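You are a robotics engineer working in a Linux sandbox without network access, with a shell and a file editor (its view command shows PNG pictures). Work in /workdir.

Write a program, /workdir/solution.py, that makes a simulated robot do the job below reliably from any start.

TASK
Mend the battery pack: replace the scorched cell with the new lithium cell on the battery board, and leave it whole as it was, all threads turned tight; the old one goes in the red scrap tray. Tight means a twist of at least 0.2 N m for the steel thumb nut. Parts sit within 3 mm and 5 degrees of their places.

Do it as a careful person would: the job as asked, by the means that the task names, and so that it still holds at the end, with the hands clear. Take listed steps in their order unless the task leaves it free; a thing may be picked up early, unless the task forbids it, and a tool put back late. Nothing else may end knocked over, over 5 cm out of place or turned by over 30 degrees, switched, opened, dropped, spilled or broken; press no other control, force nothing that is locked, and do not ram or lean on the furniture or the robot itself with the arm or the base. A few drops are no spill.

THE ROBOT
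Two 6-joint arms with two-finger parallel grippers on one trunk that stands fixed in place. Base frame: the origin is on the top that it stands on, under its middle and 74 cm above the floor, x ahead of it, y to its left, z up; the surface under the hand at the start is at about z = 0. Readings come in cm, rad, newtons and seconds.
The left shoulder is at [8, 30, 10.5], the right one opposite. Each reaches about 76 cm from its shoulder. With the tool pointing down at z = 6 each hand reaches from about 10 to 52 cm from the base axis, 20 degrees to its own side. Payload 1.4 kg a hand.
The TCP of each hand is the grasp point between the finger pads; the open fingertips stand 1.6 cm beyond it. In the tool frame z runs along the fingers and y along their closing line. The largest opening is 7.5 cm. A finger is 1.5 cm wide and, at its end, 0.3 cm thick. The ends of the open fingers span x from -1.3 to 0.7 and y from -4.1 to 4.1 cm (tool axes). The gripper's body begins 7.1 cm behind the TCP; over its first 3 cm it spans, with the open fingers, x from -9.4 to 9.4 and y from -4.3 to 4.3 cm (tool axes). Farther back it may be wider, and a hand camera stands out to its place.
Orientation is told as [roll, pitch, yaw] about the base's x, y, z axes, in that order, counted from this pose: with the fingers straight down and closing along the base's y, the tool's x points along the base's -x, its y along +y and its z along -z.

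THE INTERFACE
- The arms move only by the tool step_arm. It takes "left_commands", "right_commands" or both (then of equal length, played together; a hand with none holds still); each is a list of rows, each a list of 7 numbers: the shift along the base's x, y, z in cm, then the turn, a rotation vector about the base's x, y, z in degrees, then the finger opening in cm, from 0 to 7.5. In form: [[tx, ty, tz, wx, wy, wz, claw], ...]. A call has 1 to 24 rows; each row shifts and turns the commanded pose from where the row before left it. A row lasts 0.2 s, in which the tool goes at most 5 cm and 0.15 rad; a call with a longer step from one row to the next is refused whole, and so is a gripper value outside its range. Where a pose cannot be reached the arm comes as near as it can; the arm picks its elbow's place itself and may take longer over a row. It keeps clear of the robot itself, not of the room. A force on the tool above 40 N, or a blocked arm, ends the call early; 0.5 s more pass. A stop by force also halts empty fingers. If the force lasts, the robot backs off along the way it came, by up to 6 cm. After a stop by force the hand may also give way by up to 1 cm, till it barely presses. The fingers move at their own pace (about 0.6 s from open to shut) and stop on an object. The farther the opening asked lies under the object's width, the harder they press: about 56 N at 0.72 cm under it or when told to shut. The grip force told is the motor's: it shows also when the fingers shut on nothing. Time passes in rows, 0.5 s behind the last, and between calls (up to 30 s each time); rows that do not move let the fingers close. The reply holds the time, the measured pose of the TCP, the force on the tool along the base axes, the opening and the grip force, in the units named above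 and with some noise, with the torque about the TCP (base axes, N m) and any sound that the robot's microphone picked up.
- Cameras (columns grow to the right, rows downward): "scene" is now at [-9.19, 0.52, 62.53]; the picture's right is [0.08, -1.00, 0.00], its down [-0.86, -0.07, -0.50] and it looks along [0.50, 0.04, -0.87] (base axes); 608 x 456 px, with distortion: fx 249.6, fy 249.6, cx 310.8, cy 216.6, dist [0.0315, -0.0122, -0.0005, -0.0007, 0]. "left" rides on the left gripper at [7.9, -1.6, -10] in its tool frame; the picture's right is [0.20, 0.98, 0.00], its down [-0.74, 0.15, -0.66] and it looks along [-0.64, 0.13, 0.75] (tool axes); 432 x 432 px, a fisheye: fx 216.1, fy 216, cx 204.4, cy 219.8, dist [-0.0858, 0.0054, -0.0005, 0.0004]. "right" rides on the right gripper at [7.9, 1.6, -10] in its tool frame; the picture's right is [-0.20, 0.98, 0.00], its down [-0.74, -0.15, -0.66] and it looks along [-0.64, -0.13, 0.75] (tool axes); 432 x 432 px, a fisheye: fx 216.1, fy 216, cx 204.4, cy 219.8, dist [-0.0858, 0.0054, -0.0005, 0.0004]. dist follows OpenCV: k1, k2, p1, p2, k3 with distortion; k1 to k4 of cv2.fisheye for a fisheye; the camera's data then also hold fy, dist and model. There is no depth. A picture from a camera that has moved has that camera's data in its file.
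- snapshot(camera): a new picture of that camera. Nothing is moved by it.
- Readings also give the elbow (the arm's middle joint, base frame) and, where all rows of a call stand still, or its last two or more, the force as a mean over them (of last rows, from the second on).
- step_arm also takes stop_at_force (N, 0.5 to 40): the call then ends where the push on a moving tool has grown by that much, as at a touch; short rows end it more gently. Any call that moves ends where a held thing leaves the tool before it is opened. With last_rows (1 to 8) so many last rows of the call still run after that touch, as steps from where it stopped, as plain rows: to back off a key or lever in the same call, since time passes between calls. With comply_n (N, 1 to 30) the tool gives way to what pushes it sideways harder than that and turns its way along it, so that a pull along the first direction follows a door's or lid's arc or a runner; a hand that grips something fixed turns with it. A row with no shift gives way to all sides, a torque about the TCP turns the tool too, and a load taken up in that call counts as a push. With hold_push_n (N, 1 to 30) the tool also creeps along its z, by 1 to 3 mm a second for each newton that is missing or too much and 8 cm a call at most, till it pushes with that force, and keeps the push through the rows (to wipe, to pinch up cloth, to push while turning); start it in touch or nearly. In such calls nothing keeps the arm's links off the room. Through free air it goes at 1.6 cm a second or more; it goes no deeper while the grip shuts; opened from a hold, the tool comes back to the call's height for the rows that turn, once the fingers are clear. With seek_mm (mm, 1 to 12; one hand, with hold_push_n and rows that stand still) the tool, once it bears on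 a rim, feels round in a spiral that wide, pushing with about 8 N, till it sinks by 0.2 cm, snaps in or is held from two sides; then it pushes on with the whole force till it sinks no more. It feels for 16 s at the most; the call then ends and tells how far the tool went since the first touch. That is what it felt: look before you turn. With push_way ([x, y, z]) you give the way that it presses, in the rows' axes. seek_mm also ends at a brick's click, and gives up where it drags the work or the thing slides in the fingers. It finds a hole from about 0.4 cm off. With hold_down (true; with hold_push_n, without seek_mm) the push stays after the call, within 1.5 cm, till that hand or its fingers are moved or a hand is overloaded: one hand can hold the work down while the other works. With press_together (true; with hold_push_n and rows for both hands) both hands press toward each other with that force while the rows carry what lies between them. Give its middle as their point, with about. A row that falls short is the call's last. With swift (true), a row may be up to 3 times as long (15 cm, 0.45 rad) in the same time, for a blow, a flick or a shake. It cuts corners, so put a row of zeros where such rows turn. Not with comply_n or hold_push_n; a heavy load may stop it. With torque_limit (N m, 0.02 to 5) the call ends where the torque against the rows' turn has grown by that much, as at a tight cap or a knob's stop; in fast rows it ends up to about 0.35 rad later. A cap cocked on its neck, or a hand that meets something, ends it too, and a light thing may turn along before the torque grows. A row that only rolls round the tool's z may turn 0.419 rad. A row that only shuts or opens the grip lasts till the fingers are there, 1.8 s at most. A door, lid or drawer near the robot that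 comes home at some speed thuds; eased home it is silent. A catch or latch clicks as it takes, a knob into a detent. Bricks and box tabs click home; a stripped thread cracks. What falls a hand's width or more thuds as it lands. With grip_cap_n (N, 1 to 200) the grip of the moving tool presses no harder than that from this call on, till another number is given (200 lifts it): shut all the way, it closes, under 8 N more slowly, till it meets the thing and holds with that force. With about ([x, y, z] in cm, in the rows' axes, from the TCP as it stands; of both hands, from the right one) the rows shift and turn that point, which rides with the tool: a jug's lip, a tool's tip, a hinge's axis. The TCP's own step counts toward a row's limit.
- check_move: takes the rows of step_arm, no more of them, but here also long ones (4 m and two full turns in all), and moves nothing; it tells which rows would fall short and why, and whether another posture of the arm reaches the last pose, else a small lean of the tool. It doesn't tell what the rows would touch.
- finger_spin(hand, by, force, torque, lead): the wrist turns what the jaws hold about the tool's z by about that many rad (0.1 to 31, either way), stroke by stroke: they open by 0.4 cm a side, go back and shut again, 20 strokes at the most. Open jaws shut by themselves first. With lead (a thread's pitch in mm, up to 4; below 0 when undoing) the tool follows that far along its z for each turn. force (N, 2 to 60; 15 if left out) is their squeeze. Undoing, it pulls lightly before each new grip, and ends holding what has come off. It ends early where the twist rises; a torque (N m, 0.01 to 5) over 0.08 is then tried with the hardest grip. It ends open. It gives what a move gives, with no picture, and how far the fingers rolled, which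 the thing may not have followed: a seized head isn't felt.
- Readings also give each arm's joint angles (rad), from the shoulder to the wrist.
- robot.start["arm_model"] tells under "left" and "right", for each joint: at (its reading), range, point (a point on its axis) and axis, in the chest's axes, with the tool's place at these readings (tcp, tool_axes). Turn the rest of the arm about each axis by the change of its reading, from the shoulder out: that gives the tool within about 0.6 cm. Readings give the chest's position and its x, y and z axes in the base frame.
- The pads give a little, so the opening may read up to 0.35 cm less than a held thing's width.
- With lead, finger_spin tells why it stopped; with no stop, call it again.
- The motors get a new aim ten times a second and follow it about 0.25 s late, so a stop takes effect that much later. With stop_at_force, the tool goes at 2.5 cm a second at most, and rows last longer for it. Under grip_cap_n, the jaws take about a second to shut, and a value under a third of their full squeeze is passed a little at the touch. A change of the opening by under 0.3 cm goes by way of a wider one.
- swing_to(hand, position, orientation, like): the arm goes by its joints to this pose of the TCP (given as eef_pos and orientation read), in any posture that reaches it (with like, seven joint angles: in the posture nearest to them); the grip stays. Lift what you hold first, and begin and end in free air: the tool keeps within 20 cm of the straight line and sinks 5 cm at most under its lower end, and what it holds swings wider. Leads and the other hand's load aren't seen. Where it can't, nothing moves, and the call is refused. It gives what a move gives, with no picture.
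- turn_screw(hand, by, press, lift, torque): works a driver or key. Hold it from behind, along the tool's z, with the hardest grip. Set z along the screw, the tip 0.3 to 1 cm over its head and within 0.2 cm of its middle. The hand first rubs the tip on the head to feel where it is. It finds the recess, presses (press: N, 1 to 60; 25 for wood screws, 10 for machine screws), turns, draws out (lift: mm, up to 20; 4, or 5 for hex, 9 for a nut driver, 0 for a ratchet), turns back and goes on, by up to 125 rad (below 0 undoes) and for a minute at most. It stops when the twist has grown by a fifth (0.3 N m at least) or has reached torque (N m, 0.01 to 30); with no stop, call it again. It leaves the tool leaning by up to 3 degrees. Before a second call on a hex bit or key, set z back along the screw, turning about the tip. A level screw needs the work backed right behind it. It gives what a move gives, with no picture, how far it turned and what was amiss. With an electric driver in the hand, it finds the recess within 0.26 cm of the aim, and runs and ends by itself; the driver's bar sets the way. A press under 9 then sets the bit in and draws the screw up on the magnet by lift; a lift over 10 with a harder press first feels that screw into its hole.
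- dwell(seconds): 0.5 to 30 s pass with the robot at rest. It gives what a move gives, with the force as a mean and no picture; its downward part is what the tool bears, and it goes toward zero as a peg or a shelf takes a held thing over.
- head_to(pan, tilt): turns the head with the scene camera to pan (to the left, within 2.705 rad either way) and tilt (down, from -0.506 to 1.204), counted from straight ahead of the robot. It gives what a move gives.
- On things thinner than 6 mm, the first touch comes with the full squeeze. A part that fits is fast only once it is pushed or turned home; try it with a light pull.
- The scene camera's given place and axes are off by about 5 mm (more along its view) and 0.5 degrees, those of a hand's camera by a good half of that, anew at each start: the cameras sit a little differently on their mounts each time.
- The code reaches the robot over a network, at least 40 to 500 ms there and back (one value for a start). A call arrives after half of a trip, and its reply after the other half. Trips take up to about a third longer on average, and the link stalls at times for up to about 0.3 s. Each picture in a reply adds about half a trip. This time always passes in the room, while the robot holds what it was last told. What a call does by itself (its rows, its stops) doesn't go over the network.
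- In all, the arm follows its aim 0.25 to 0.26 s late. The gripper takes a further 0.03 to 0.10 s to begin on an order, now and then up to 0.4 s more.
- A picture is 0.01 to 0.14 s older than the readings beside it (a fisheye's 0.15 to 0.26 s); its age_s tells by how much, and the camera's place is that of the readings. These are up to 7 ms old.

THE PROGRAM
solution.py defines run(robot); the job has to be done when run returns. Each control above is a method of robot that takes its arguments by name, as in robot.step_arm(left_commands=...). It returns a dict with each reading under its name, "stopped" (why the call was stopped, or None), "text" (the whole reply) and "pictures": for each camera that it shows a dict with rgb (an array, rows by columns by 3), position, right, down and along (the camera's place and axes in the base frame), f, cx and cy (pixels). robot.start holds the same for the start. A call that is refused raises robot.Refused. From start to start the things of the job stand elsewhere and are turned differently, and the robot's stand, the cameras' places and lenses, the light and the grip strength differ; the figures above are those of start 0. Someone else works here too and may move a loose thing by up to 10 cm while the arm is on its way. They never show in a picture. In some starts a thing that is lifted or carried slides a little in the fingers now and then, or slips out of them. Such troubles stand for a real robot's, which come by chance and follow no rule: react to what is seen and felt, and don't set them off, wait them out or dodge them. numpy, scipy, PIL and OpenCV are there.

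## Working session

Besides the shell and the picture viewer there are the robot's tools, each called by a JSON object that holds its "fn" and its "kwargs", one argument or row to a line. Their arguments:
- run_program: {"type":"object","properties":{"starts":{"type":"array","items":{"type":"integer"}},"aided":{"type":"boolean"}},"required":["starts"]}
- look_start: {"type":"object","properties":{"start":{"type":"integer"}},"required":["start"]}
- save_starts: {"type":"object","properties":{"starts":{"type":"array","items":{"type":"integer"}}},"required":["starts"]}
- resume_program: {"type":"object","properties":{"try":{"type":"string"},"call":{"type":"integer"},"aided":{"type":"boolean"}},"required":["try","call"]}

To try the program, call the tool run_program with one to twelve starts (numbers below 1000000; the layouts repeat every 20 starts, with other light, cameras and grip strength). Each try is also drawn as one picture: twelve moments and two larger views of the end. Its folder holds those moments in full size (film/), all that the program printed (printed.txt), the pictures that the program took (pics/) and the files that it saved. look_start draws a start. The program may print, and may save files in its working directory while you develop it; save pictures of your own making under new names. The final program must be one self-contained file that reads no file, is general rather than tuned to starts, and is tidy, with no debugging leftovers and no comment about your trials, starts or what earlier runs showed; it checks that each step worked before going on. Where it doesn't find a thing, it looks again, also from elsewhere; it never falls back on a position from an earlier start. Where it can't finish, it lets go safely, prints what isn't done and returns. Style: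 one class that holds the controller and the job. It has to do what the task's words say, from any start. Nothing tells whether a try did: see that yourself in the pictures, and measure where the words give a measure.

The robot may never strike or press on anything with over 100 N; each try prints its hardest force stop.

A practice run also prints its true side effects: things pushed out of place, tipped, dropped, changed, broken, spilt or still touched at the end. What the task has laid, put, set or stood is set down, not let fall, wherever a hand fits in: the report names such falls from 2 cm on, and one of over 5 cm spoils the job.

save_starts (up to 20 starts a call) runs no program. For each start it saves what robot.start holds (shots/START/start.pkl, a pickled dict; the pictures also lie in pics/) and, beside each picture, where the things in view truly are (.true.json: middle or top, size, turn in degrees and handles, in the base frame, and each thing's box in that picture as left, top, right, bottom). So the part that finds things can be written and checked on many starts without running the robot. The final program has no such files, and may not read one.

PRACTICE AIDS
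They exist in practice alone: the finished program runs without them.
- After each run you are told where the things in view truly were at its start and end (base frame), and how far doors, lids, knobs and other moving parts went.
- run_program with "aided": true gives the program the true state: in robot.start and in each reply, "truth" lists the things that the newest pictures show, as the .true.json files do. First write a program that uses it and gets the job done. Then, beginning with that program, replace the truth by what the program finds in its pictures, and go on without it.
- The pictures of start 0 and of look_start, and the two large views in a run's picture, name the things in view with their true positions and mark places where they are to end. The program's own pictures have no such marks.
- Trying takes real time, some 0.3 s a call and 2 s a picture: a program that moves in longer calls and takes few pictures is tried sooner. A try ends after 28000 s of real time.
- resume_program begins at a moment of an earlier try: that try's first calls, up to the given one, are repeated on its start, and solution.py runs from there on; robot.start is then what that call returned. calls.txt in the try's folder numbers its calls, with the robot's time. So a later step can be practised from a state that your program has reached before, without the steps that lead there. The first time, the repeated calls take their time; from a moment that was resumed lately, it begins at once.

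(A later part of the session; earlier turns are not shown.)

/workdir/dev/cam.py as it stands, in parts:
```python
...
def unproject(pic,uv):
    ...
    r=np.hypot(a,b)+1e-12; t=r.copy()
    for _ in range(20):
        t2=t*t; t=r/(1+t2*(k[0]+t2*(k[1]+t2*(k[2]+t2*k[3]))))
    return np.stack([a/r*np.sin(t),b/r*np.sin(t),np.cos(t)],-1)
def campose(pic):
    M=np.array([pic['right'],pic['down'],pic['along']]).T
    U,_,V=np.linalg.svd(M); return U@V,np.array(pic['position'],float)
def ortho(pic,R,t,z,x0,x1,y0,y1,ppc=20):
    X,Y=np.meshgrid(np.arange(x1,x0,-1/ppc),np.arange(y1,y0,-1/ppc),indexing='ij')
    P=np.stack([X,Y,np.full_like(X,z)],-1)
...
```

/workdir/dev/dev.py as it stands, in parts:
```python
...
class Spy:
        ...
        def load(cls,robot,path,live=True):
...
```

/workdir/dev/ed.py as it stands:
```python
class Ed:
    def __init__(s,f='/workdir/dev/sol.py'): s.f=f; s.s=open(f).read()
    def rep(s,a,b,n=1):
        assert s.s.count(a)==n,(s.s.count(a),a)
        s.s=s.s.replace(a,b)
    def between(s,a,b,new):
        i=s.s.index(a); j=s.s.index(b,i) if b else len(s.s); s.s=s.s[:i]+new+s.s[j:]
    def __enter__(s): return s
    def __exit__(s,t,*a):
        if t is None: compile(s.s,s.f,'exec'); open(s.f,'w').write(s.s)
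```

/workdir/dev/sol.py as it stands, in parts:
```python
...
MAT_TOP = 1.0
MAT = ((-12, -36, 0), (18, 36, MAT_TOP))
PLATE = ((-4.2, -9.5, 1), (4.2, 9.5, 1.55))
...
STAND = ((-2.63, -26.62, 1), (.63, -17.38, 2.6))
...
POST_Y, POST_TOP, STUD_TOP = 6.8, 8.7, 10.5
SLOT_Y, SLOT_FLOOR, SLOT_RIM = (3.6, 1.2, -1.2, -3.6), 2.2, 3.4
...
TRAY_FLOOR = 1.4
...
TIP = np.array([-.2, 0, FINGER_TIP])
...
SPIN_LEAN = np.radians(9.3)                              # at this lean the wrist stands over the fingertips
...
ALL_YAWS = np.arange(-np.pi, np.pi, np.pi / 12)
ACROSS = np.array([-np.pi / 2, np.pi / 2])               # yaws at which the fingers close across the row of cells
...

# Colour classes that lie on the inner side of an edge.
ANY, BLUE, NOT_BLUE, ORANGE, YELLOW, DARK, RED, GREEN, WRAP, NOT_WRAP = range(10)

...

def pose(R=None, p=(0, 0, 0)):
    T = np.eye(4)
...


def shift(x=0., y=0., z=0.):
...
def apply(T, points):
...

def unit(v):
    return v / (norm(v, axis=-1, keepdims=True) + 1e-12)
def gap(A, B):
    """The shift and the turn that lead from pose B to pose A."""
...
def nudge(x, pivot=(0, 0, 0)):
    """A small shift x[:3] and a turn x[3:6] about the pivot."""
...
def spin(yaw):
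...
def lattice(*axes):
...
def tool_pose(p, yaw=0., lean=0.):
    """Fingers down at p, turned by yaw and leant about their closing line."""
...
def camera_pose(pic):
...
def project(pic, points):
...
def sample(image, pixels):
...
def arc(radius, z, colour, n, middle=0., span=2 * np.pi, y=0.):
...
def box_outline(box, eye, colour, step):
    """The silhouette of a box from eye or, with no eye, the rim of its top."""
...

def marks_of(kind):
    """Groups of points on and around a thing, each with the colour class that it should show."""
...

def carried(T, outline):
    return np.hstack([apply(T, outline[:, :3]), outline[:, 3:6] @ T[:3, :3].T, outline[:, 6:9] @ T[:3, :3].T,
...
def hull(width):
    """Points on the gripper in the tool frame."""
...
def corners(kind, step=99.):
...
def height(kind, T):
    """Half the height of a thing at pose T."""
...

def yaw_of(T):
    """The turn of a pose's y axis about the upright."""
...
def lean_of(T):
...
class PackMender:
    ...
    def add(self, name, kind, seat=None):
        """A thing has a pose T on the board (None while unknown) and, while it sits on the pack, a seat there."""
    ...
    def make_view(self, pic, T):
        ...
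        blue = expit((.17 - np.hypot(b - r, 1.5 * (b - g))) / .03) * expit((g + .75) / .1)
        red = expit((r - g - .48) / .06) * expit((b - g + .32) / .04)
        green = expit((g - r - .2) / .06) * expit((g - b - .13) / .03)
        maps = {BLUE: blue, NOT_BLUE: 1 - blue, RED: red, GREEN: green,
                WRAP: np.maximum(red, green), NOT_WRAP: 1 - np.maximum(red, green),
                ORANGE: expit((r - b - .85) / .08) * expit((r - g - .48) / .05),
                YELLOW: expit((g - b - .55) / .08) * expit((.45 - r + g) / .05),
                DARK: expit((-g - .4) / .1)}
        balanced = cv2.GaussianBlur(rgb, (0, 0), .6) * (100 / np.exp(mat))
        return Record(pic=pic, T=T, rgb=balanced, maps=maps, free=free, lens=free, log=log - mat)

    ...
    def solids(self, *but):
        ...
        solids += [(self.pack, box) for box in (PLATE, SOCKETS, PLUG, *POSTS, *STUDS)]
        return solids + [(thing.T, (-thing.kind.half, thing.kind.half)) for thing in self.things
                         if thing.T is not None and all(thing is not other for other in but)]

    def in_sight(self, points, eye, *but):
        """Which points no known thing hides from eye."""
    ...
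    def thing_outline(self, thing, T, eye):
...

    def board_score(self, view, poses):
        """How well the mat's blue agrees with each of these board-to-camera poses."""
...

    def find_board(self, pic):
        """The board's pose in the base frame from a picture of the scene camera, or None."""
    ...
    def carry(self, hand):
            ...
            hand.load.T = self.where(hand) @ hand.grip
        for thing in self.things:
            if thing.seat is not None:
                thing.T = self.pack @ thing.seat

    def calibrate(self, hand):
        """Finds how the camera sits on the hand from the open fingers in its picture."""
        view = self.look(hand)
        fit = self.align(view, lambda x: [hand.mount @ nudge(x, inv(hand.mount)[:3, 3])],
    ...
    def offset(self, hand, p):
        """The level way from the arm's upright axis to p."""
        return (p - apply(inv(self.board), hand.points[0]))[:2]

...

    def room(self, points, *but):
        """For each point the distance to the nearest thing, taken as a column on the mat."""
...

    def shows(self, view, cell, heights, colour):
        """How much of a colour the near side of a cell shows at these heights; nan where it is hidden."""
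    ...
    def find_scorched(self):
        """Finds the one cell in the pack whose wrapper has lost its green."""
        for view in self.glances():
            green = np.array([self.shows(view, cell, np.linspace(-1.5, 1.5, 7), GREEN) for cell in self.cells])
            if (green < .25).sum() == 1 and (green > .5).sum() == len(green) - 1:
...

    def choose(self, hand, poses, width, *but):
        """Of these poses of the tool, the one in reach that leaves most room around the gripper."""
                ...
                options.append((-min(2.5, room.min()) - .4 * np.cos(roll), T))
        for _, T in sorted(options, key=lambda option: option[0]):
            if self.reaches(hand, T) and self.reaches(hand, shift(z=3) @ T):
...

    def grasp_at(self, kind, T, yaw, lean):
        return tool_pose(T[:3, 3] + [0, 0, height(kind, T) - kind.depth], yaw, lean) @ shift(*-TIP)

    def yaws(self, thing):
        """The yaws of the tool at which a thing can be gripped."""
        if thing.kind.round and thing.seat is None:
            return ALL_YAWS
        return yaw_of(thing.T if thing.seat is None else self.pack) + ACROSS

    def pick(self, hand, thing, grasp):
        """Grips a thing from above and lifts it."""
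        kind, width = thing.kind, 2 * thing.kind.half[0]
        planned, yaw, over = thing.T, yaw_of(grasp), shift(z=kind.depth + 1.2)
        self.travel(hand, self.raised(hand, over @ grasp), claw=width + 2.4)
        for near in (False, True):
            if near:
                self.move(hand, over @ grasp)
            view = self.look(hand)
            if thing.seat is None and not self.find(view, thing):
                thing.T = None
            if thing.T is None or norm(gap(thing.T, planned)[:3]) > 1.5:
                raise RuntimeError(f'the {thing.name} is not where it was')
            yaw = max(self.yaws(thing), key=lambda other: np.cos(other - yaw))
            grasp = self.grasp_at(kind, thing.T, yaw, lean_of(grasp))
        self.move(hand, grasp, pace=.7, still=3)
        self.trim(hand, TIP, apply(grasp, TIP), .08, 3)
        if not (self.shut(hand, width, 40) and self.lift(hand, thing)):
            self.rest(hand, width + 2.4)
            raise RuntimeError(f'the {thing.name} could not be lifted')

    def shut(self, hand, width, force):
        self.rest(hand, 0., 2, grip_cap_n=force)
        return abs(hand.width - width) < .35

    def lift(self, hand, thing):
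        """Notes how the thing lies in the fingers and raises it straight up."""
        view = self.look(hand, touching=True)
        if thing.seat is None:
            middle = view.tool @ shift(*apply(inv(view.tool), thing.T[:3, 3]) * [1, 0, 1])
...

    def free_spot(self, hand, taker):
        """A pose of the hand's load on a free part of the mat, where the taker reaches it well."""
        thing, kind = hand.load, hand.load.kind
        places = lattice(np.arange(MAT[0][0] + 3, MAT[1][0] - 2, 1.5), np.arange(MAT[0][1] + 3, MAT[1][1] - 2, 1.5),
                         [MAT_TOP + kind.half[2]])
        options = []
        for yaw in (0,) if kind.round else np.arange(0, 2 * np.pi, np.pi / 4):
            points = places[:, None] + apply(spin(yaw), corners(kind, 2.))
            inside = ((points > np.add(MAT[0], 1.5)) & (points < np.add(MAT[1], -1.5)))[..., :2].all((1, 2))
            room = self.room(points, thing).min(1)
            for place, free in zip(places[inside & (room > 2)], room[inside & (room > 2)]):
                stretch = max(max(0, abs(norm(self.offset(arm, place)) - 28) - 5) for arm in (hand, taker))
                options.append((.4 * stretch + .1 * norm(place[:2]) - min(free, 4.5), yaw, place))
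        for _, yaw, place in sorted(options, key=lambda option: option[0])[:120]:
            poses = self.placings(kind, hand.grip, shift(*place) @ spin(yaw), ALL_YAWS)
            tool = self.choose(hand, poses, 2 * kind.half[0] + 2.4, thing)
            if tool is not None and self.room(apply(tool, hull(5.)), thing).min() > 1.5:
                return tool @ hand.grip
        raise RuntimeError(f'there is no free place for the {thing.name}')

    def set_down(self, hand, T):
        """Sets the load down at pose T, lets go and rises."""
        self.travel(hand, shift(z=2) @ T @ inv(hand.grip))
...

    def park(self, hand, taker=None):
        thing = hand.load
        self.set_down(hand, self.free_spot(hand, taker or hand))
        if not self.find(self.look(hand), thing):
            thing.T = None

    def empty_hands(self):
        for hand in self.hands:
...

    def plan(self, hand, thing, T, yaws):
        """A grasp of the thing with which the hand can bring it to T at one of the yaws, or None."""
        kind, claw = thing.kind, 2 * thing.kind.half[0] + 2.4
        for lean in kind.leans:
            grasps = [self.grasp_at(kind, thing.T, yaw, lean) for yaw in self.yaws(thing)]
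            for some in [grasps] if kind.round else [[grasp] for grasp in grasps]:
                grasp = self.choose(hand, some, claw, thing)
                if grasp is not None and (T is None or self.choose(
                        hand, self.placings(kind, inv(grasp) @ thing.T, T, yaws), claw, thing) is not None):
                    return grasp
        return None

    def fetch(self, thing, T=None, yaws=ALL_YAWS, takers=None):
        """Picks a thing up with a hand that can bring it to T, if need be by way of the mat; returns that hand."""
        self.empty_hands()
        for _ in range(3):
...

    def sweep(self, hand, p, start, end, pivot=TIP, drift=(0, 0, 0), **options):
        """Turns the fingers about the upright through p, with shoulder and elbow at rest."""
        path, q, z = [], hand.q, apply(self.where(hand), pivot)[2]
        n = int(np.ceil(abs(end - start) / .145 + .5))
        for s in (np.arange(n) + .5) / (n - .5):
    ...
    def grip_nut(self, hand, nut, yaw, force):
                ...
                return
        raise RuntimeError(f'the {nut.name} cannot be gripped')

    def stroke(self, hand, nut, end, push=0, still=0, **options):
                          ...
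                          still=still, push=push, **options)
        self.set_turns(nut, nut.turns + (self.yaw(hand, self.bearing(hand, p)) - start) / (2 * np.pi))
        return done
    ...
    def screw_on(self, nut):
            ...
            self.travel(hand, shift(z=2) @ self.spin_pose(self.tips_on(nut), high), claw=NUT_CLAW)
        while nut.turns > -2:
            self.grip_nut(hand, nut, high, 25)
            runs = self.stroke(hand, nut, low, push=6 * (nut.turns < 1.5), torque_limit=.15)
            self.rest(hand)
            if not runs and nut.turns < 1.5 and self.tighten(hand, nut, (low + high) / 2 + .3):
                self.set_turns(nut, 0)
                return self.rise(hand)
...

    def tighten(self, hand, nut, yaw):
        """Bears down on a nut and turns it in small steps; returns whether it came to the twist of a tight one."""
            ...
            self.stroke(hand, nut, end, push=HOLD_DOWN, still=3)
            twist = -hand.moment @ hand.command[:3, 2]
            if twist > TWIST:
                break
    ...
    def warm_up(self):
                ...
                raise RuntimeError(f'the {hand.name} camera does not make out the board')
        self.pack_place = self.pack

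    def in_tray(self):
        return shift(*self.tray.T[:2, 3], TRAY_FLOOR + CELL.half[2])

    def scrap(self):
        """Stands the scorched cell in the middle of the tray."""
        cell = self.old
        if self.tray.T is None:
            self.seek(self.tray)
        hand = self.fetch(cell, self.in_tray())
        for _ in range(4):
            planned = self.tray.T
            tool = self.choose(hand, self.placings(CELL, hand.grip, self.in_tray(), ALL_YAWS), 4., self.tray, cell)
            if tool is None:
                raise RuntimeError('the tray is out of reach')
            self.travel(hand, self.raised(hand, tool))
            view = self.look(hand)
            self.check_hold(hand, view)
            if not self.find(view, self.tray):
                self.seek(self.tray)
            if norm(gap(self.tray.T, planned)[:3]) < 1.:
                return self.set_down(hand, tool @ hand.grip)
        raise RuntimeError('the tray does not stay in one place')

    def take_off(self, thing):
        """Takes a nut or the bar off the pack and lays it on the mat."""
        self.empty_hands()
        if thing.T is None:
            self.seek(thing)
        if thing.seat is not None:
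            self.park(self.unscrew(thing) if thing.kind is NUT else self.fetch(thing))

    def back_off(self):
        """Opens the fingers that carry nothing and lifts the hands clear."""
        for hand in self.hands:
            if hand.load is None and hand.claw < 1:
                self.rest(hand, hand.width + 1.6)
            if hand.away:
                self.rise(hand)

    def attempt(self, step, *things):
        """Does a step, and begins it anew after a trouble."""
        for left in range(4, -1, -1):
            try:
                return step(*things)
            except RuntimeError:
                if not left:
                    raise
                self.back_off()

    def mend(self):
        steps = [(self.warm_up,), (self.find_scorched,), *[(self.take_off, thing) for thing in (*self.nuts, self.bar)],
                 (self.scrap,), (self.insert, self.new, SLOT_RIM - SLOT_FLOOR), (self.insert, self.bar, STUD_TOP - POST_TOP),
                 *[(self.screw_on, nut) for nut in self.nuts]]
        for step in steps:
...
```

View /workdir/v/m.png

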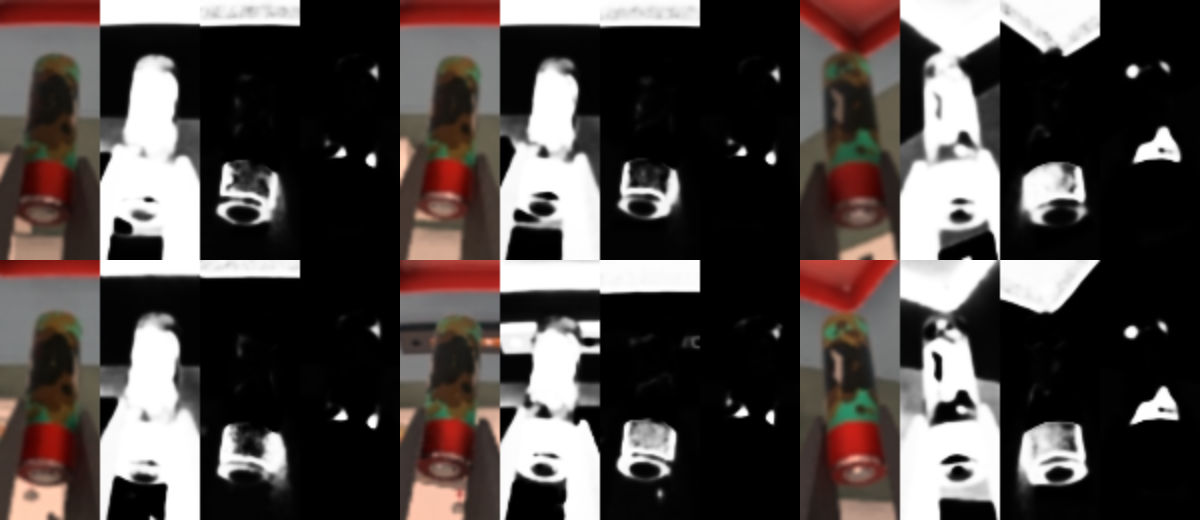

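```bash
cd /workdir/dev; cat > e2.py <<'E'
from ed import Ed
with Ed() as e:
    e.between("# Colour classes that lie","def pose(R=None",'''# Colour classes; a negative one stands for all other colours.
ANY, BLUE, ORANGE, YELLOW, DARK, RED, GREEN, WRAP, CHARRED, STEEL = range(10)

# Kinds of things: half sizes, the colour class inside their edges, roundness about z, and the leans and the depth
# of the fingers on them. A cell's z points to its plus end.
NUT = Record(half=np.array([1.3, 1.3, .7]), colour=ANY, round=True, leans=(SPIN_LEAN,), depth=.95)
CELL = Record(half=np.array([.9, .9, 3.25]), colour=WRAP, round=True, leans=(.4, .25, .1), depth=1.7)
BAR = Record(half=np.array([1.3, 8.2, .5]), colour=ANY, round=False, leans=(.25, .1), depth=.65)
TRAY = Record(half=np.array([4.5, 6., 1.4]), colour=RED, round=False)
TRAY_PARTS = (((-4.5, -6, -1.4), (4.5, 6, -1)), ((-4.5, -6, -1), (-4, 6, 1.4)), ((4, -6, -1), (4.5, 6, 1.4)),
              ((-4, -6, -1), (4, -5.5, 1.4)), ((-4, 5.5, -1), (4, 6, 1.4)))
SPARE_LEANS = (-.1, -.3, .45, .65, -.55)    # for things that lie close to others
ON_ITS_SIDE = np.array([[0., 0, 1, 0], [0, 1, 0, 0], [-1, 0, 0, 0], [0, 0, 0, 1]])


''')
    e.s=e.s.replace("NOT_BLUE: 1 - blue, ","").replace("NOT_WRAP: 1 - np.maximum(red, green),\n","CHARRED: dark * (1 - red), DARK: dark,\n").replace("NOT_BLUE","-BLUE").replace("NOT_WRAP","-WRAP")
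    e.rep("""        red = expit((r - g - .48) / .06) * expit((b - g + .32) / .04)""","""        dark = expit((-g - .4) / .1)
        red = expit((r - g - .48) / .06) * expit((b - g + .16 + .3 * (r - g)) / .04)""")
    e.rep("""                DARK: expit((-g - .4) / .1)}
""","""                STEEL: expit((.25 - np.hypot(r - g - .2, b - g + .17)) / .04) * expit((g + 1) / .1)}
        maps.update({-colour: 1 - member for colour, member in maps.items()})
""")
    e.rep("free=free, lens=free, log=log - mat)","free=free, lens=free)")
    e.between("def marks_of(kind):","def carried(",'''def marks_of(thing):
    """Groups of points on and around a thing, each with the colour class that it should show."""
    kind = thing.kind
    x, y, z = kind.half
    if kind is CELL:
        ring, body = arc(2.1, 0, ANY, 8)[:, :3], GREEN if thing.colour == WRAP else CHARRED
        return [(lattice([0], [0], [-2.9, -2.3, -1.7, -1]), body), (arc(.6, 2.6, ANY, 6)[:, :3], RED),
                (np.vstack([ring - [0, 0, 2], ring + [0, 0, 1]]), -body)]
    if kind is NUT:
        return [(arc(.75, z, ANY, 8)[:, :3], -BLUE), (arc(.75, z, ANY, 8)[:, :3], STEEL)]
    around = box_outline((-kind.half - [1, 1, 0], kind.half + [1, 1, -z]), None, ANY, 2.5)[:, :3]
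    if kind is BAR:
        return [(lattice([-.85, .85], np.linspace(-7.6, 7.6, 7), [z]), DARK), (around, -DARK),
                (lattice([0], [-4.9, -3.7, -1, 1, 3.7, 4.9], [z]), -DARK)]
    return [(box_outline((.9 * -kind.half, .9 * kind.half), None, ANY, 2.5)[:, :3], RED), (around, -WRAP)]


''')
    e.rep("def yaw_of(T):",'''def lies(kind, T):
    """Whether a round thing is on its side."""
    return kind.round and abs(T[2, 2]) < .7


def yaw_of(T):''')
    e.between("        return solids + [(thing.T, (-thing.kind.half","    def in_sight(",'''        for thing in self.things:
            if thing.T is not None and all(thing is not other for other in but):
                boxes = TRAY_PARTS if thing.kind is TRAY else [(-thing.kind.half, thing.kind.half)]
                solids += [(thing.T, box) for box in boxes]
        return solids

''')
    e.between("    def board_score(self","    def find_board(",'''    def blue_score(self, view, poses, rim):
        """How well the mat's blue ends at a rim, for each of these poses of it before the camera."""
        points = np.vstack([rim[:, :3] - .9 * rim[:, 6:9], rim[:, :3] + .9 * rim[:, 6:9]])
        blue = cv2.GaussianBlur(view.maps[BLUE], (0, 0), 1.5)
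        pixels = project(view.pic, spread_over(poses, points))
        inner, outer = np.split(sample(blue, pixels), 2, axis=1)
        seen = np.minimum(*np.split(sample(view.free, pixels), 2, axis=1))
        return ((inner - outer) * seen * np.sign(rim[:, 9])).sum(1)

    def board_score(self, view, poses):
        plate = carried(self.pack, box_outline(PLATE, None, -BLUE, .8))
        rim = np.vstack([box_outline(MAT, None, BLUE, 1.5), plate, box_outline(STAND, None, -BLUE, .8)])
        return self.blue_score(view, poses, rim)

''')
    e.rep("def unit(v):",'''def spread_over(poses, points):
    return np.einsum('nij,kj->nki', poses[:, :3, :3], points) + poses[:, None, :3, 3]


def unit(v):''')
    e.between("    def room(self, points","    def shows(self",'''    def columns(self, points, *but):
        """For each solid, taken as a column on the mat, how far the points lie beside it, and its top."""
        for frame, box in self.solids(*but):
            heights = apply(frame, lattice(*zip(*box)))[:, 2]
            local = apply(inv(frame), points * [1, 1, 0] + [0, 0, heights.mean()])
            level = abs(frame[2, :3]) < .7
            yield norm(np.maximum(0, np.maximum(box[0] - local, local - box[1])) * level, axis=-1), heights.max()

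    def room(self, points, *but):
        """For each point the distance to the nearest thing."""
        return np.min([np.hypot(beside, np.maximum(0, points[..., 2] - top))
                       for beside, top in self.columns(points, *but)], 0)

    def floor(self, places, thing):
        """The height on which a thing would rest at each place; nan where another thing is in its way."""
        away = [thing, *[hand.load for hand in self.hands], *[self.old] * (thing is self.tray)]
        on_mat = ((places > MAT[0]) & (places < MAT[1]))[:, :2].all(1)
        floor = np.max([MAT_TOP * on_mat] + [top * (beside < .3) for beside, top in self.columns(places, *away)], 0)
        if thing.kind is CELL and self.old is not None and self.old.seat is None and self.new.seat is None:
            floor[norm(places - (self.pack @ self.old.place)[:3, 3], axis=1) < np.hypot(.6, self.old.place[2, 3])] = SLOT_FLOOR
        for other in self.nuts:
            if other.T is not None and all(other is not one for one in away):
                floor[norm((places - other.T[:3, 3])[:, :2], axis=1) < 1.8] = np.nan
        return floor

    def rests(self, thing):
        """The ways in which a thing can rest on a level floor."""
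        if thing.kind is CELL:
            return [np.eye(4)] + [spin(yaw) @ ON_ITS_SIDE for yaw in ALL_YAWS]
        yaws = [0] if thing.kind.round else np.arange(0, np.pi, .13 if thing.kind is BAR else .26)
        return [spin(yaw) for yaw in yaws]

    def likeness(self, view, thing, poses):
        """How much the picture looks like the thing at each pose, from 0 to 1."""
        eye, score = inv(view.T)[:3, 3], np.ones(len(poses))
        for marks, colour in marks_of(thing):
            hopeful = np.flatnonzero(score > .2)
            points = spread_over(poses[hopeful], marks)
            pixels = project(view.pic, apply(view.T, points))
            value, seen = sample(view.maps[colour], pixels), sample(view.free, pixels)
            close = (value * seen).mean(1) > .2
            seen[close] *= self.in_sight(points[close], eye, thing)
            score[hopeful] *= close * (value * seen).sum(1) / np.maximum(seen.sum(1), .7 * len(marks))
        if thing.kind is NUT:
            score[score > .2] *= self.disc_likeness(view, poses[score > .2])
        return score * (score > .2)

    def disc_likeness(self, view, poses):
        """How clearly an even disc with a hole stands out from what is around it, at each pose of a nut."""
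        hole, face, outside = (sample(view.rgb, project(view.pic, spread_over(view.T @ poses, ring[:, :3])))
                               for ring in (arc(.1, .7, ANY, 3), arc(.85, .7, ANY, 12), arc(1.75, .7, ANY, 12)))
        tone = face.mean(1, keepdims=True)
        uneven = 6 + norm(face - tone, axis=2).mean(1, keepdims=True)
        rim, pit = norm(outside - face, axis=2), norm(hole - tone, axis=2)
        return (rim / (rim + uneven)).mean(1) * (.5 + .7 * (pit / (pit + uneven)).mean(1))

    def fit_thing(self, view, thing, T, spread, reaches):
        """Fits a thing's pose, starting from T; the spread counts along the board's axes."""
        fit = self.align(view, lambda x: [view.T @ nudge(x, T[:3, 3]) @ T],
                         [lambda eye: self.thing_outline(thing, T, eye)], spread, reaches)
        fit.T = inv(view.T) @ fit.T
        return fit

    def find(self, view, thing, within=None):
        """Looks for a loose thing on and around the mat, or within some cm of its last place, and keeps its pose."""
        kind, step = thing.kind, {id(TRAY): 1., id(NUT): .35}.get(id(thing.kind), .5)
        places = lattice(np.arange(MAT[0][0] - 8, MAT[1][0] + 8, step), np.arange(MAT[0][1] - 8, MAT[1][1] + 8, step), [0])
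        rests = self.rests(thing)
        if within:
            places = places[norm(places[:, :2] - thing.T[:2, 3], axis=1) < within]
            rests = [rest for rest in rests if lies(kind, rest) == lies(kind, thing.T)]
        places[:, 2] = self.floor(places, thing)
        places = places[places[:, 2] <= (MAT_TOP if kind is TRAY else STUD_TOP)]
        poses = np.tile(np.eye(4), (len(rests), len(places), 1, 1))
        for some, rest in zip(poses, rests):
            some[:], some[:, :3, 3] = rest, places + [0, 0, height(kind, rest)]
        scores = np.array([self.likeness(view, thing, some) for some in poses]).ravel()
        poses, best = poses.reshape(-1, 4, 4), None
        for _ in range(4):
            if not (scores > .3).any():
                break
            T, score = poses[scores.argmax()], scores.max()
            scores[norm(poses[:, :3, 3] - T[:3, 3], axis=1) < 2] = 0
            size = view.pic['f'] / norm(apply(view.T, T[:3, 3]))
            fit = self.fit_thing(view, thing, T, [.5, .5, 0, 0, 0, .15], (np.ceil(.6 * size), np.ceil(.3 * size), 1.5))
            if fit.share > .45 and fit.good >= 10 and (best is None or score + fit.share > best[0]):
                best = score + fit.share, fit.T
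        if best is not None:
            turned = thing.T is not None and not kind.round and best[1][:3, 1] @ thing.T[:3, 1] < 0
            thing.T = best[1] @ spin(np.pi * turned)
        return best is not None

    def scene_view(self):
        pic = self.robot.snapshot(camera='scene')['pictures']['scene']
        view = self.make_view(pic, inv(camera_pose(pic)) @ self.board)
        view.T = self.locate(view, view.T, [1, 1, 1, .015, .015, .02], (5, 3, 2, 1.5), (0, 0, 0)).T
        return view

    def find_pack(self):
        """Looks whether the pack has been moved, and where to."""
        self.make_way(None)
        view, steps = self.scene_view(), np.arange(-12, 12.1, .75)
        packs = np.array([shift(x, y) @ self.pack @ spin(yaw) for x, y, yaw in lattice(steps, steps, steps[::2] / 15)])
        best = packs[self.blue_score(view, view.T @ packs, box_outline(PLATE, None, -BLUE, .8)).argmax()]
        fits = [self.align(view, lambda x: [view.T @ T @ nudge(x)], [self.pack_outline], [.5, .5, 0, 0, 0, .05],
                           (3, 2, 1.5)) for T in (self.pack, best)]
        if fits[1].good > 1.3 * fits[0].good or fits[0].share > .5:
            self.pack = inv(view.T) @ max(fits, key=lambda fit: fit.good).T
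        for hand in self.hands:
            self.carry(hand)

    def glance_at(self, p, *but):
        """A view of the point p from a free hand that has it in sight, or None."""
        for hand in self.by_distance(p):
            poses = [self.raised(hand, tool_pose(p + [0, 0, 7], yaw, .2)) for yaw in ALL_YAWS]
            poses = [T for T in poses if self.in_sight(p[None], (T @ inv(hand.mount))[:3, 3], *but)[0]]
            tool = self.choose(hand, poses, 7.5) if poses and hand.load is None else None
            if tool is not None:
                self.travel(hand, tool, claw=7.5)
                return self.look(hand)
        return None

    def glances(self):
        """Views of the board: from the head, then from the hands around the pack and all over the mat."""
        self.make_way(None)
        yield self.scene_view()
        for x, y in ((-4, -4), (4, -4), (4, 5), (-4, 5), (-6, 20), (8, 20), (-6, -20), (8, -20), (3, 33), (3, -33)):
            view = self.glance_at(np.array([x, y, 3.]))
            if view is not None:
                yield view

    def seek(self, thing):
        """Looks for a loose thing till a second view, from close by, agrees with the first."""
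        for view in self.glances():
            if self.find(view, thing):
                closer = self.glance_at(thing.T[:3, 3], thing)
                if closer is not None and self.find(closer, thing, 1.5):
                    return
            thing.T = None
        raise RuntimeError(f'the {thing.name} is not to be seen')

    def still_there(self, view, thing):
        """Measures a loose thing's pose anew; returns False if it should be in sight and is not."""
        pixels = project(view.pic, apply(view.T @ thing.T, self.thing_outline(thing, thing.T, inv(view.T @ thing.T)[:3, 3])[:, :3]))
        return self.find(view, thing, 1.5) or (sample(view.free, pixels) > .9).sum() < 25

''')
    e.between("    def grasp_at(self","    def shut(self",'''    def grasp_at(self, kind, T, yaw, lean):
        """The tool's pose for gripping a thing at T. One on its side is taken below its middle, near its upper end."""
        tips = T[:3, 3] + [0, 0, height(kind, T) - kind.depth]
        if lies(kind, T):
            tips = apply(T, [0, 0, kind.half[2] / 2]) - [0, 0, .45]
        return tool_pose(tips, yaw, lean) @ shift(*-TIP)

    def yaws(self, thing):
        """The yaws of the tool at which a thing can be gripped."""
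        if lies(thing.kind, thing.T):
            return np.arctan2(thing.T[1, 2], thing.T[0, 2]) + np.array([0, np.pi])
        if thing.kind.round and thing.seat is None:
            return ALL_YAWS
        return yaw_of(thing.T if thing.seat is None else self.pack) + ACROSS

    def pick(self, hand, thing, grasp):
        """Grips a thing from above and lifts it."""
        kind, width = thing.kind, 2 * thing.kind.half[0]
        yaw, over = yaw_of(grasp), shift(z=kind.depth + 1.2)
        self.travel(hand, self.raised(hand, over @ grasp), claw=width + 2.4)
        for near in (False, True):
            if near:
                self.move(hand, over @ grasp)
            view = self.look(hand)
            if thing.seat is not None and not view.shows_pack:
                raise RuntimeError('the pack is not where it was')
            if thing.seat is None and not self.still_there(view, thing):
                thing.T = None
                raise RuntimeError(f'the {thing.name} is not where it was')
            yaw = max(self.yaws(thing), key=lambda other: np.cos(other - yaw))
            grasp = self.grasp_at(kind, thing.T, yaw, lean_of(grasp))
        self.move(hand, grasp, pace=.7, still=3)
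        self.trim(hand, TIP, apply(grasp, TIP), .07, 4)
        if not (self.shut(hand, width, 40) and self.lift(hand, thing)):
            self.rest(hand, width + 2.4)
            raise RuntimeError(f'the {thing.name} could not be lifted')

''')
    e.between("    def free_spot(self","    def set_down(",'''    def free_spot(self, hand, taker):
        """A pose of the hand's load on a free part of the mat, where the taker reaches it well; upright if it can be."""
        thing, kind = hand.load, hand.load.kind
        places = lattice(np.arange(MAT[0][0] + 3, MAT[1][0] - 2, 1.5), np.arange(MAT[0][1] + 3, MAT[1][1] - 2, 1.5), [0])
        stretch = np.max([abs(norm(self.offset(arm, places), axis=1) - 28) - 5 for arm in (hand, taker)], 0).clip(0)
        turns = [spin(yaw) for yaw in ([0] if kind.round else np.arange(0, 2 * np.pi, np.pi / 4))]
        for rests in [turns] + [[ON_ITS_SIDE]] * int(lies(kind, thing.T)):
            options = []
            for rest in rests:
                rest = shift(z=MAT_TOP + height(kind, rest)) @ rest
                points = places[:, None] + apply(rest, corners(kind, 2.))
                inside = ((points > np.add(MAT[0], 2)) & (points < np.add(MAT[1], -2)))[..., :2].all((1, 2))
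                room = self.room(points, thing).min(1)
                cost = .4 * stretch + .1 * norm(places, axis=1) - np.minimum(room, 4.5)
                options += [(cost[i], shift(*places[i]) @ rest) for i in np.flatnonzero(inside & (room > 2))]
            for _, T in sorted(options, key=lambda option: option[0])[:120]:
                tool = self.choose(hand, self.placings(kind, hand.grip, T, ALL_YAWS), 5., thing, room=1.5)
                if tool is not None:
                    return tool @ hand.grip
        raise RuntimeError(f'there is no free place for the {thing.name}')

''')
    e.rep('''        return (p - apply(inv(self.board), hand.points[0]))[:2]''','''        return (p - apply(inv(self.board), hand.points[0]))[..., :2]''')
    e.between("    def choose(self","        for _, T in sorted(options",'''    def choose(self, hand, poses, width, *but, room=0.):
        """Of these poses of the tool, the one in reach that leaves most room around the gripper."""
        points, options = hull(width), []
        tools = spread_over(np.array(poses), points)
        for T, free, heights in zip(poses, self.room(tools, *but), tools[..., 2] - MAT_TOP):
            if free.min() >= room and np.minimum(free, heights)[points[:, 2] < -1].min() > .5:
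                roll = yaw_of(T) - self.bearing(hand, T[:3, 3])
                options.append((-min(2.5, free.min()) - .4 * np.cos(roll), T))
''')
    e.between("    def park(self","    def empty_hands(",'''    def park(self, hand, taker=None):
        thing = hand.load
        self.set_down(hand, self.free_spot(hand, taker or hand))
        if not self.still_there(self.look(hand), thing):
            self.seek(thing)

''')
    e.between("    def plan(self","    def fetch(",'''    def plan(self, hand, thing, T, yaws):
        """A grasp of the thing with which the hand can bring it to T at one of the yaws (or just lift it), or None."""
        kind, claw = thing.kind, 2 * thing.kind.half[0] + 2.4
        leans = kind.leans if T is not None else kind.leans + SPARE_LEANS
        groups = [[(yaw, lean) for yaw in self.yaws(thing)] for lean in leans]
        if lies(kind, thing.T) and T is None:    # with these leans it can be stood up
            groups.insert(0, list(zip(self.yaws(thing), (-.55, .6))))
        for group in groups if kind.round else [[one] for group in groups for one in group]:
            grasp = self.choose(hand, [self.grasp_at(kind, thing.T, *one) for one in group], claw, thing)
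            if grasp is not None and (T is None or self.choose(
                    hand, self.placings(kind, inv(grasp) @ thing.T, T, yaws), claw, thing) is not None):
                return grasp
        return None

''')
    e.between("    def in_tray(self)","    def back_off(",'''    def in_tray(self):
        """The pose of the scorched cell in the middle of the tray, upright or on its side as it is now."""
        rest = ON_ITS_SIDE if lies(CELL, self.old.T) else np.eye(4)
        return shift(*self.tray.T[:2, 3], TRAY_FLOOR + height(CELL, rest)) @ rest

    def scrapped(self):
        return (abs(apply(inv(self.tray.T), self.old.T[:3, 3])) < [3.5, 5, 2.6]).all()

    def scrap(self):
        """Sets the scorched cell down in the tray."""
        cell = self.old
        self.empty_hands()
        for thing in (self.tray, cell):
            if thing.T is None:
                self.seek(thing)
        if self.scrapped():
            return
        hand = self.fetch(cell, self.in_tray())
        for _ in range(4):
            planned = self.tray.T
            tool = self.choose(hand, self.placings(CELL, hand.grip, self.in_tray(), ALL_YAWS), 4., cell)
            if tool is None:
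                raise RuntimeError('the tray is out of reach')
            self.travel(hand, self.raised(hand, tool))
            view = self.look(hand)
            self.check_hold(hand, view)
            if not self.find(view, self.tray):
                self.seek(self.tray)
            if norm(gap(self.tray.T, planned)[:3]) < 1.:
                self.set_down(hand, tool @ hand.grip)
                if not self.still_there(self.look(hand), cell):
                    self.seek(cell)
                if self.scrapped():
                    return
                raise RuntimeError('the scorched cell is not in the tray')
        raise RuntimeError('the tray does not stay in one place')

    def take_off(self, thing):
        """Takes a nut or the bar off the pack and lays it on the mat."""
        self.empty_hands()
        if thing.T is None:
            self.seek(thing)
        if thing.T[2, 3] > 5:
            self.park(self.unscrew(thing) if thing.kind is NUT and thing.seat is not None else self.fetch(thing))

''')
    e.rep("""        self.pack_place = self.pack

""","""        self.pack_place = self.pack
        for thing in (self.new, self.tray):
            if thing.T is None:
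                self.seek(thing)

""")
    e.between("    def back_off(self","    def mend(",'''    def back_off(self):
        """Opens the fingers that carry nothing and takes the hands away."""
        for hand in self.hands:
            if hand.load is None and hand.claw < 1:
                self.rest(hand)
                self.rest(hand, min(7.5, hand.width + 1.6))
            if hand.away:
                self.rise(hand)
        self.make_way(None)

    def attempt(self, step, *things):
        """Does a step, and begins it anew after a trouble."""
        for left in range(5, -1, -1):
            try:
                return step(*things)
            except RuntimeError:
                if not left:
                    raise
                self.back_off()
                self.find_pack()

''')
    e.rep("""        raise RuntimeError(f'the {nut.name} cannot be gripped')""","""        if hand.width < 1:
            nut.seat = nut.T = None
        raise RuntimeError(f'the {nut.name} cannot be gripped')""")
    e.rep("""        while nut.turns > -2:
            self.grip_nut(hand, nut, high, 25)
            runs = self.stroke(hand, nut, low, push=6 * (nut.turns < 1.5), torque_limit=.15)
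            self.rest(hand)
            if not runs and nut.turns < 1.5 and self.tighten(hand, nut, (low + high) / 2 + .3):
""","""        for _ in range(20):
            self.grip_nut(hand, nut, high, 25)
            near = nut.turns < 1
            runs = self.stroke(hand, nut, low, push=6 * near, pace=.08 if near else .145, torque_limit=.15)
            snug = not runs or self.twist(hand) > .16
            self.rest(hand)
            if snug and nut.turns < 1 and self.tighten(hand, nut, (low + high) / 2 + .3):
""")
    e.rep("""            twist = -hand.moment @ hand.command[:3, 2]
""","""            twist = self.twist(hand)
""")
    e.rep("""    def tighten(self, hand, nut, yaw):""","""    def twist(self, hand):
        return -hand.moment @ hand.command[:3, 2]

    def tighten(self, hand, nut, yaw):""")
    e.rep("pivot=TIP, drift=(0, 0, 0), **options):","pivot=TIP, drift=(0, 0, 0), pace=.145, **options):")
    e.rep("abs(end - start) / .145 + .5","abs(end - start) / pace + .5")
    e.rep("        self.set_turns(nut, nut.turns + (self.yaw(hand, self.bearing(hand, p)) - start) / (2 * np.pi))","        self.set_turns(nut, nut.turns + (self.yaw(hand, self.bearing(hand, p)) - start) / (2 * np.pi))")
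    e.rep("""        for view in self.glances():
            green""","""        for view in self.glances():
            green""")
    e.rep("            floor[norm(places - (self.pack @ self.old.place)[:3, 3], axis=1) < np.hypot(.6, self.old.place[2, 3])] = SLOT_FLOOR","            floor[norm((places - (self.pack @ self.old.place)[:3, 3])[:, :2], axis=1) < .6] = SLOT_FLOOR")
E
python3 e2.py; grep -n "view.log\|\.log\b" sol.py; sed -n '/def make_view/,/return Record/p' sol.py | tail -14
```

```text
324:        log = np.log(cv2.GaussianBlur(rgb, (0, 0), .8) + 6)
        mat = np.median(tones[blueness >= np.median(blueness)], 0)
        r, g, b = np.moveaxis(log - mat, 2, 0)
        blue = expit((.17 - np.hypot(b - r, 1.5 * (b - g))) / .03) * expit((g + .75) / .1)
        dark = expit((-g - .4) / .1)
        red = expit((r - g - .48) / .06) * expit((b - g + .16 + .3 * (r - g)) / .04)
        green = expit((g - r - .2) / .06) * expit((g - b - .13) / .03)
        maps = {BLUE: blue, RED: red, GREEN: green,
                WRAP: np.maximum(red, green), CHARRED: dark * (1 - red), DARK: dark,
                ORANGE: expit((r - b - .85) / .08) * expit((r - g - .48) / .05),
                YELLOW: expit((g - b - .55) / .08) * expit((.45 - r + g) / .05),
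                STEEL: expit((.25 - np.hypot(r - g - .2, b - g + .17)) / .04) * expit((g + 1) / .1)}
        maps.update({-colour: 1 - member for colour, member in maps.items()})
        balanced = cv2.GaussianBlur(rgb, (0, 0), .6) * (100 / np.exp(mat))
        return Record(pic=pic, T=T, rgb=balanced, maps=maps, free=free, lens=free)
```

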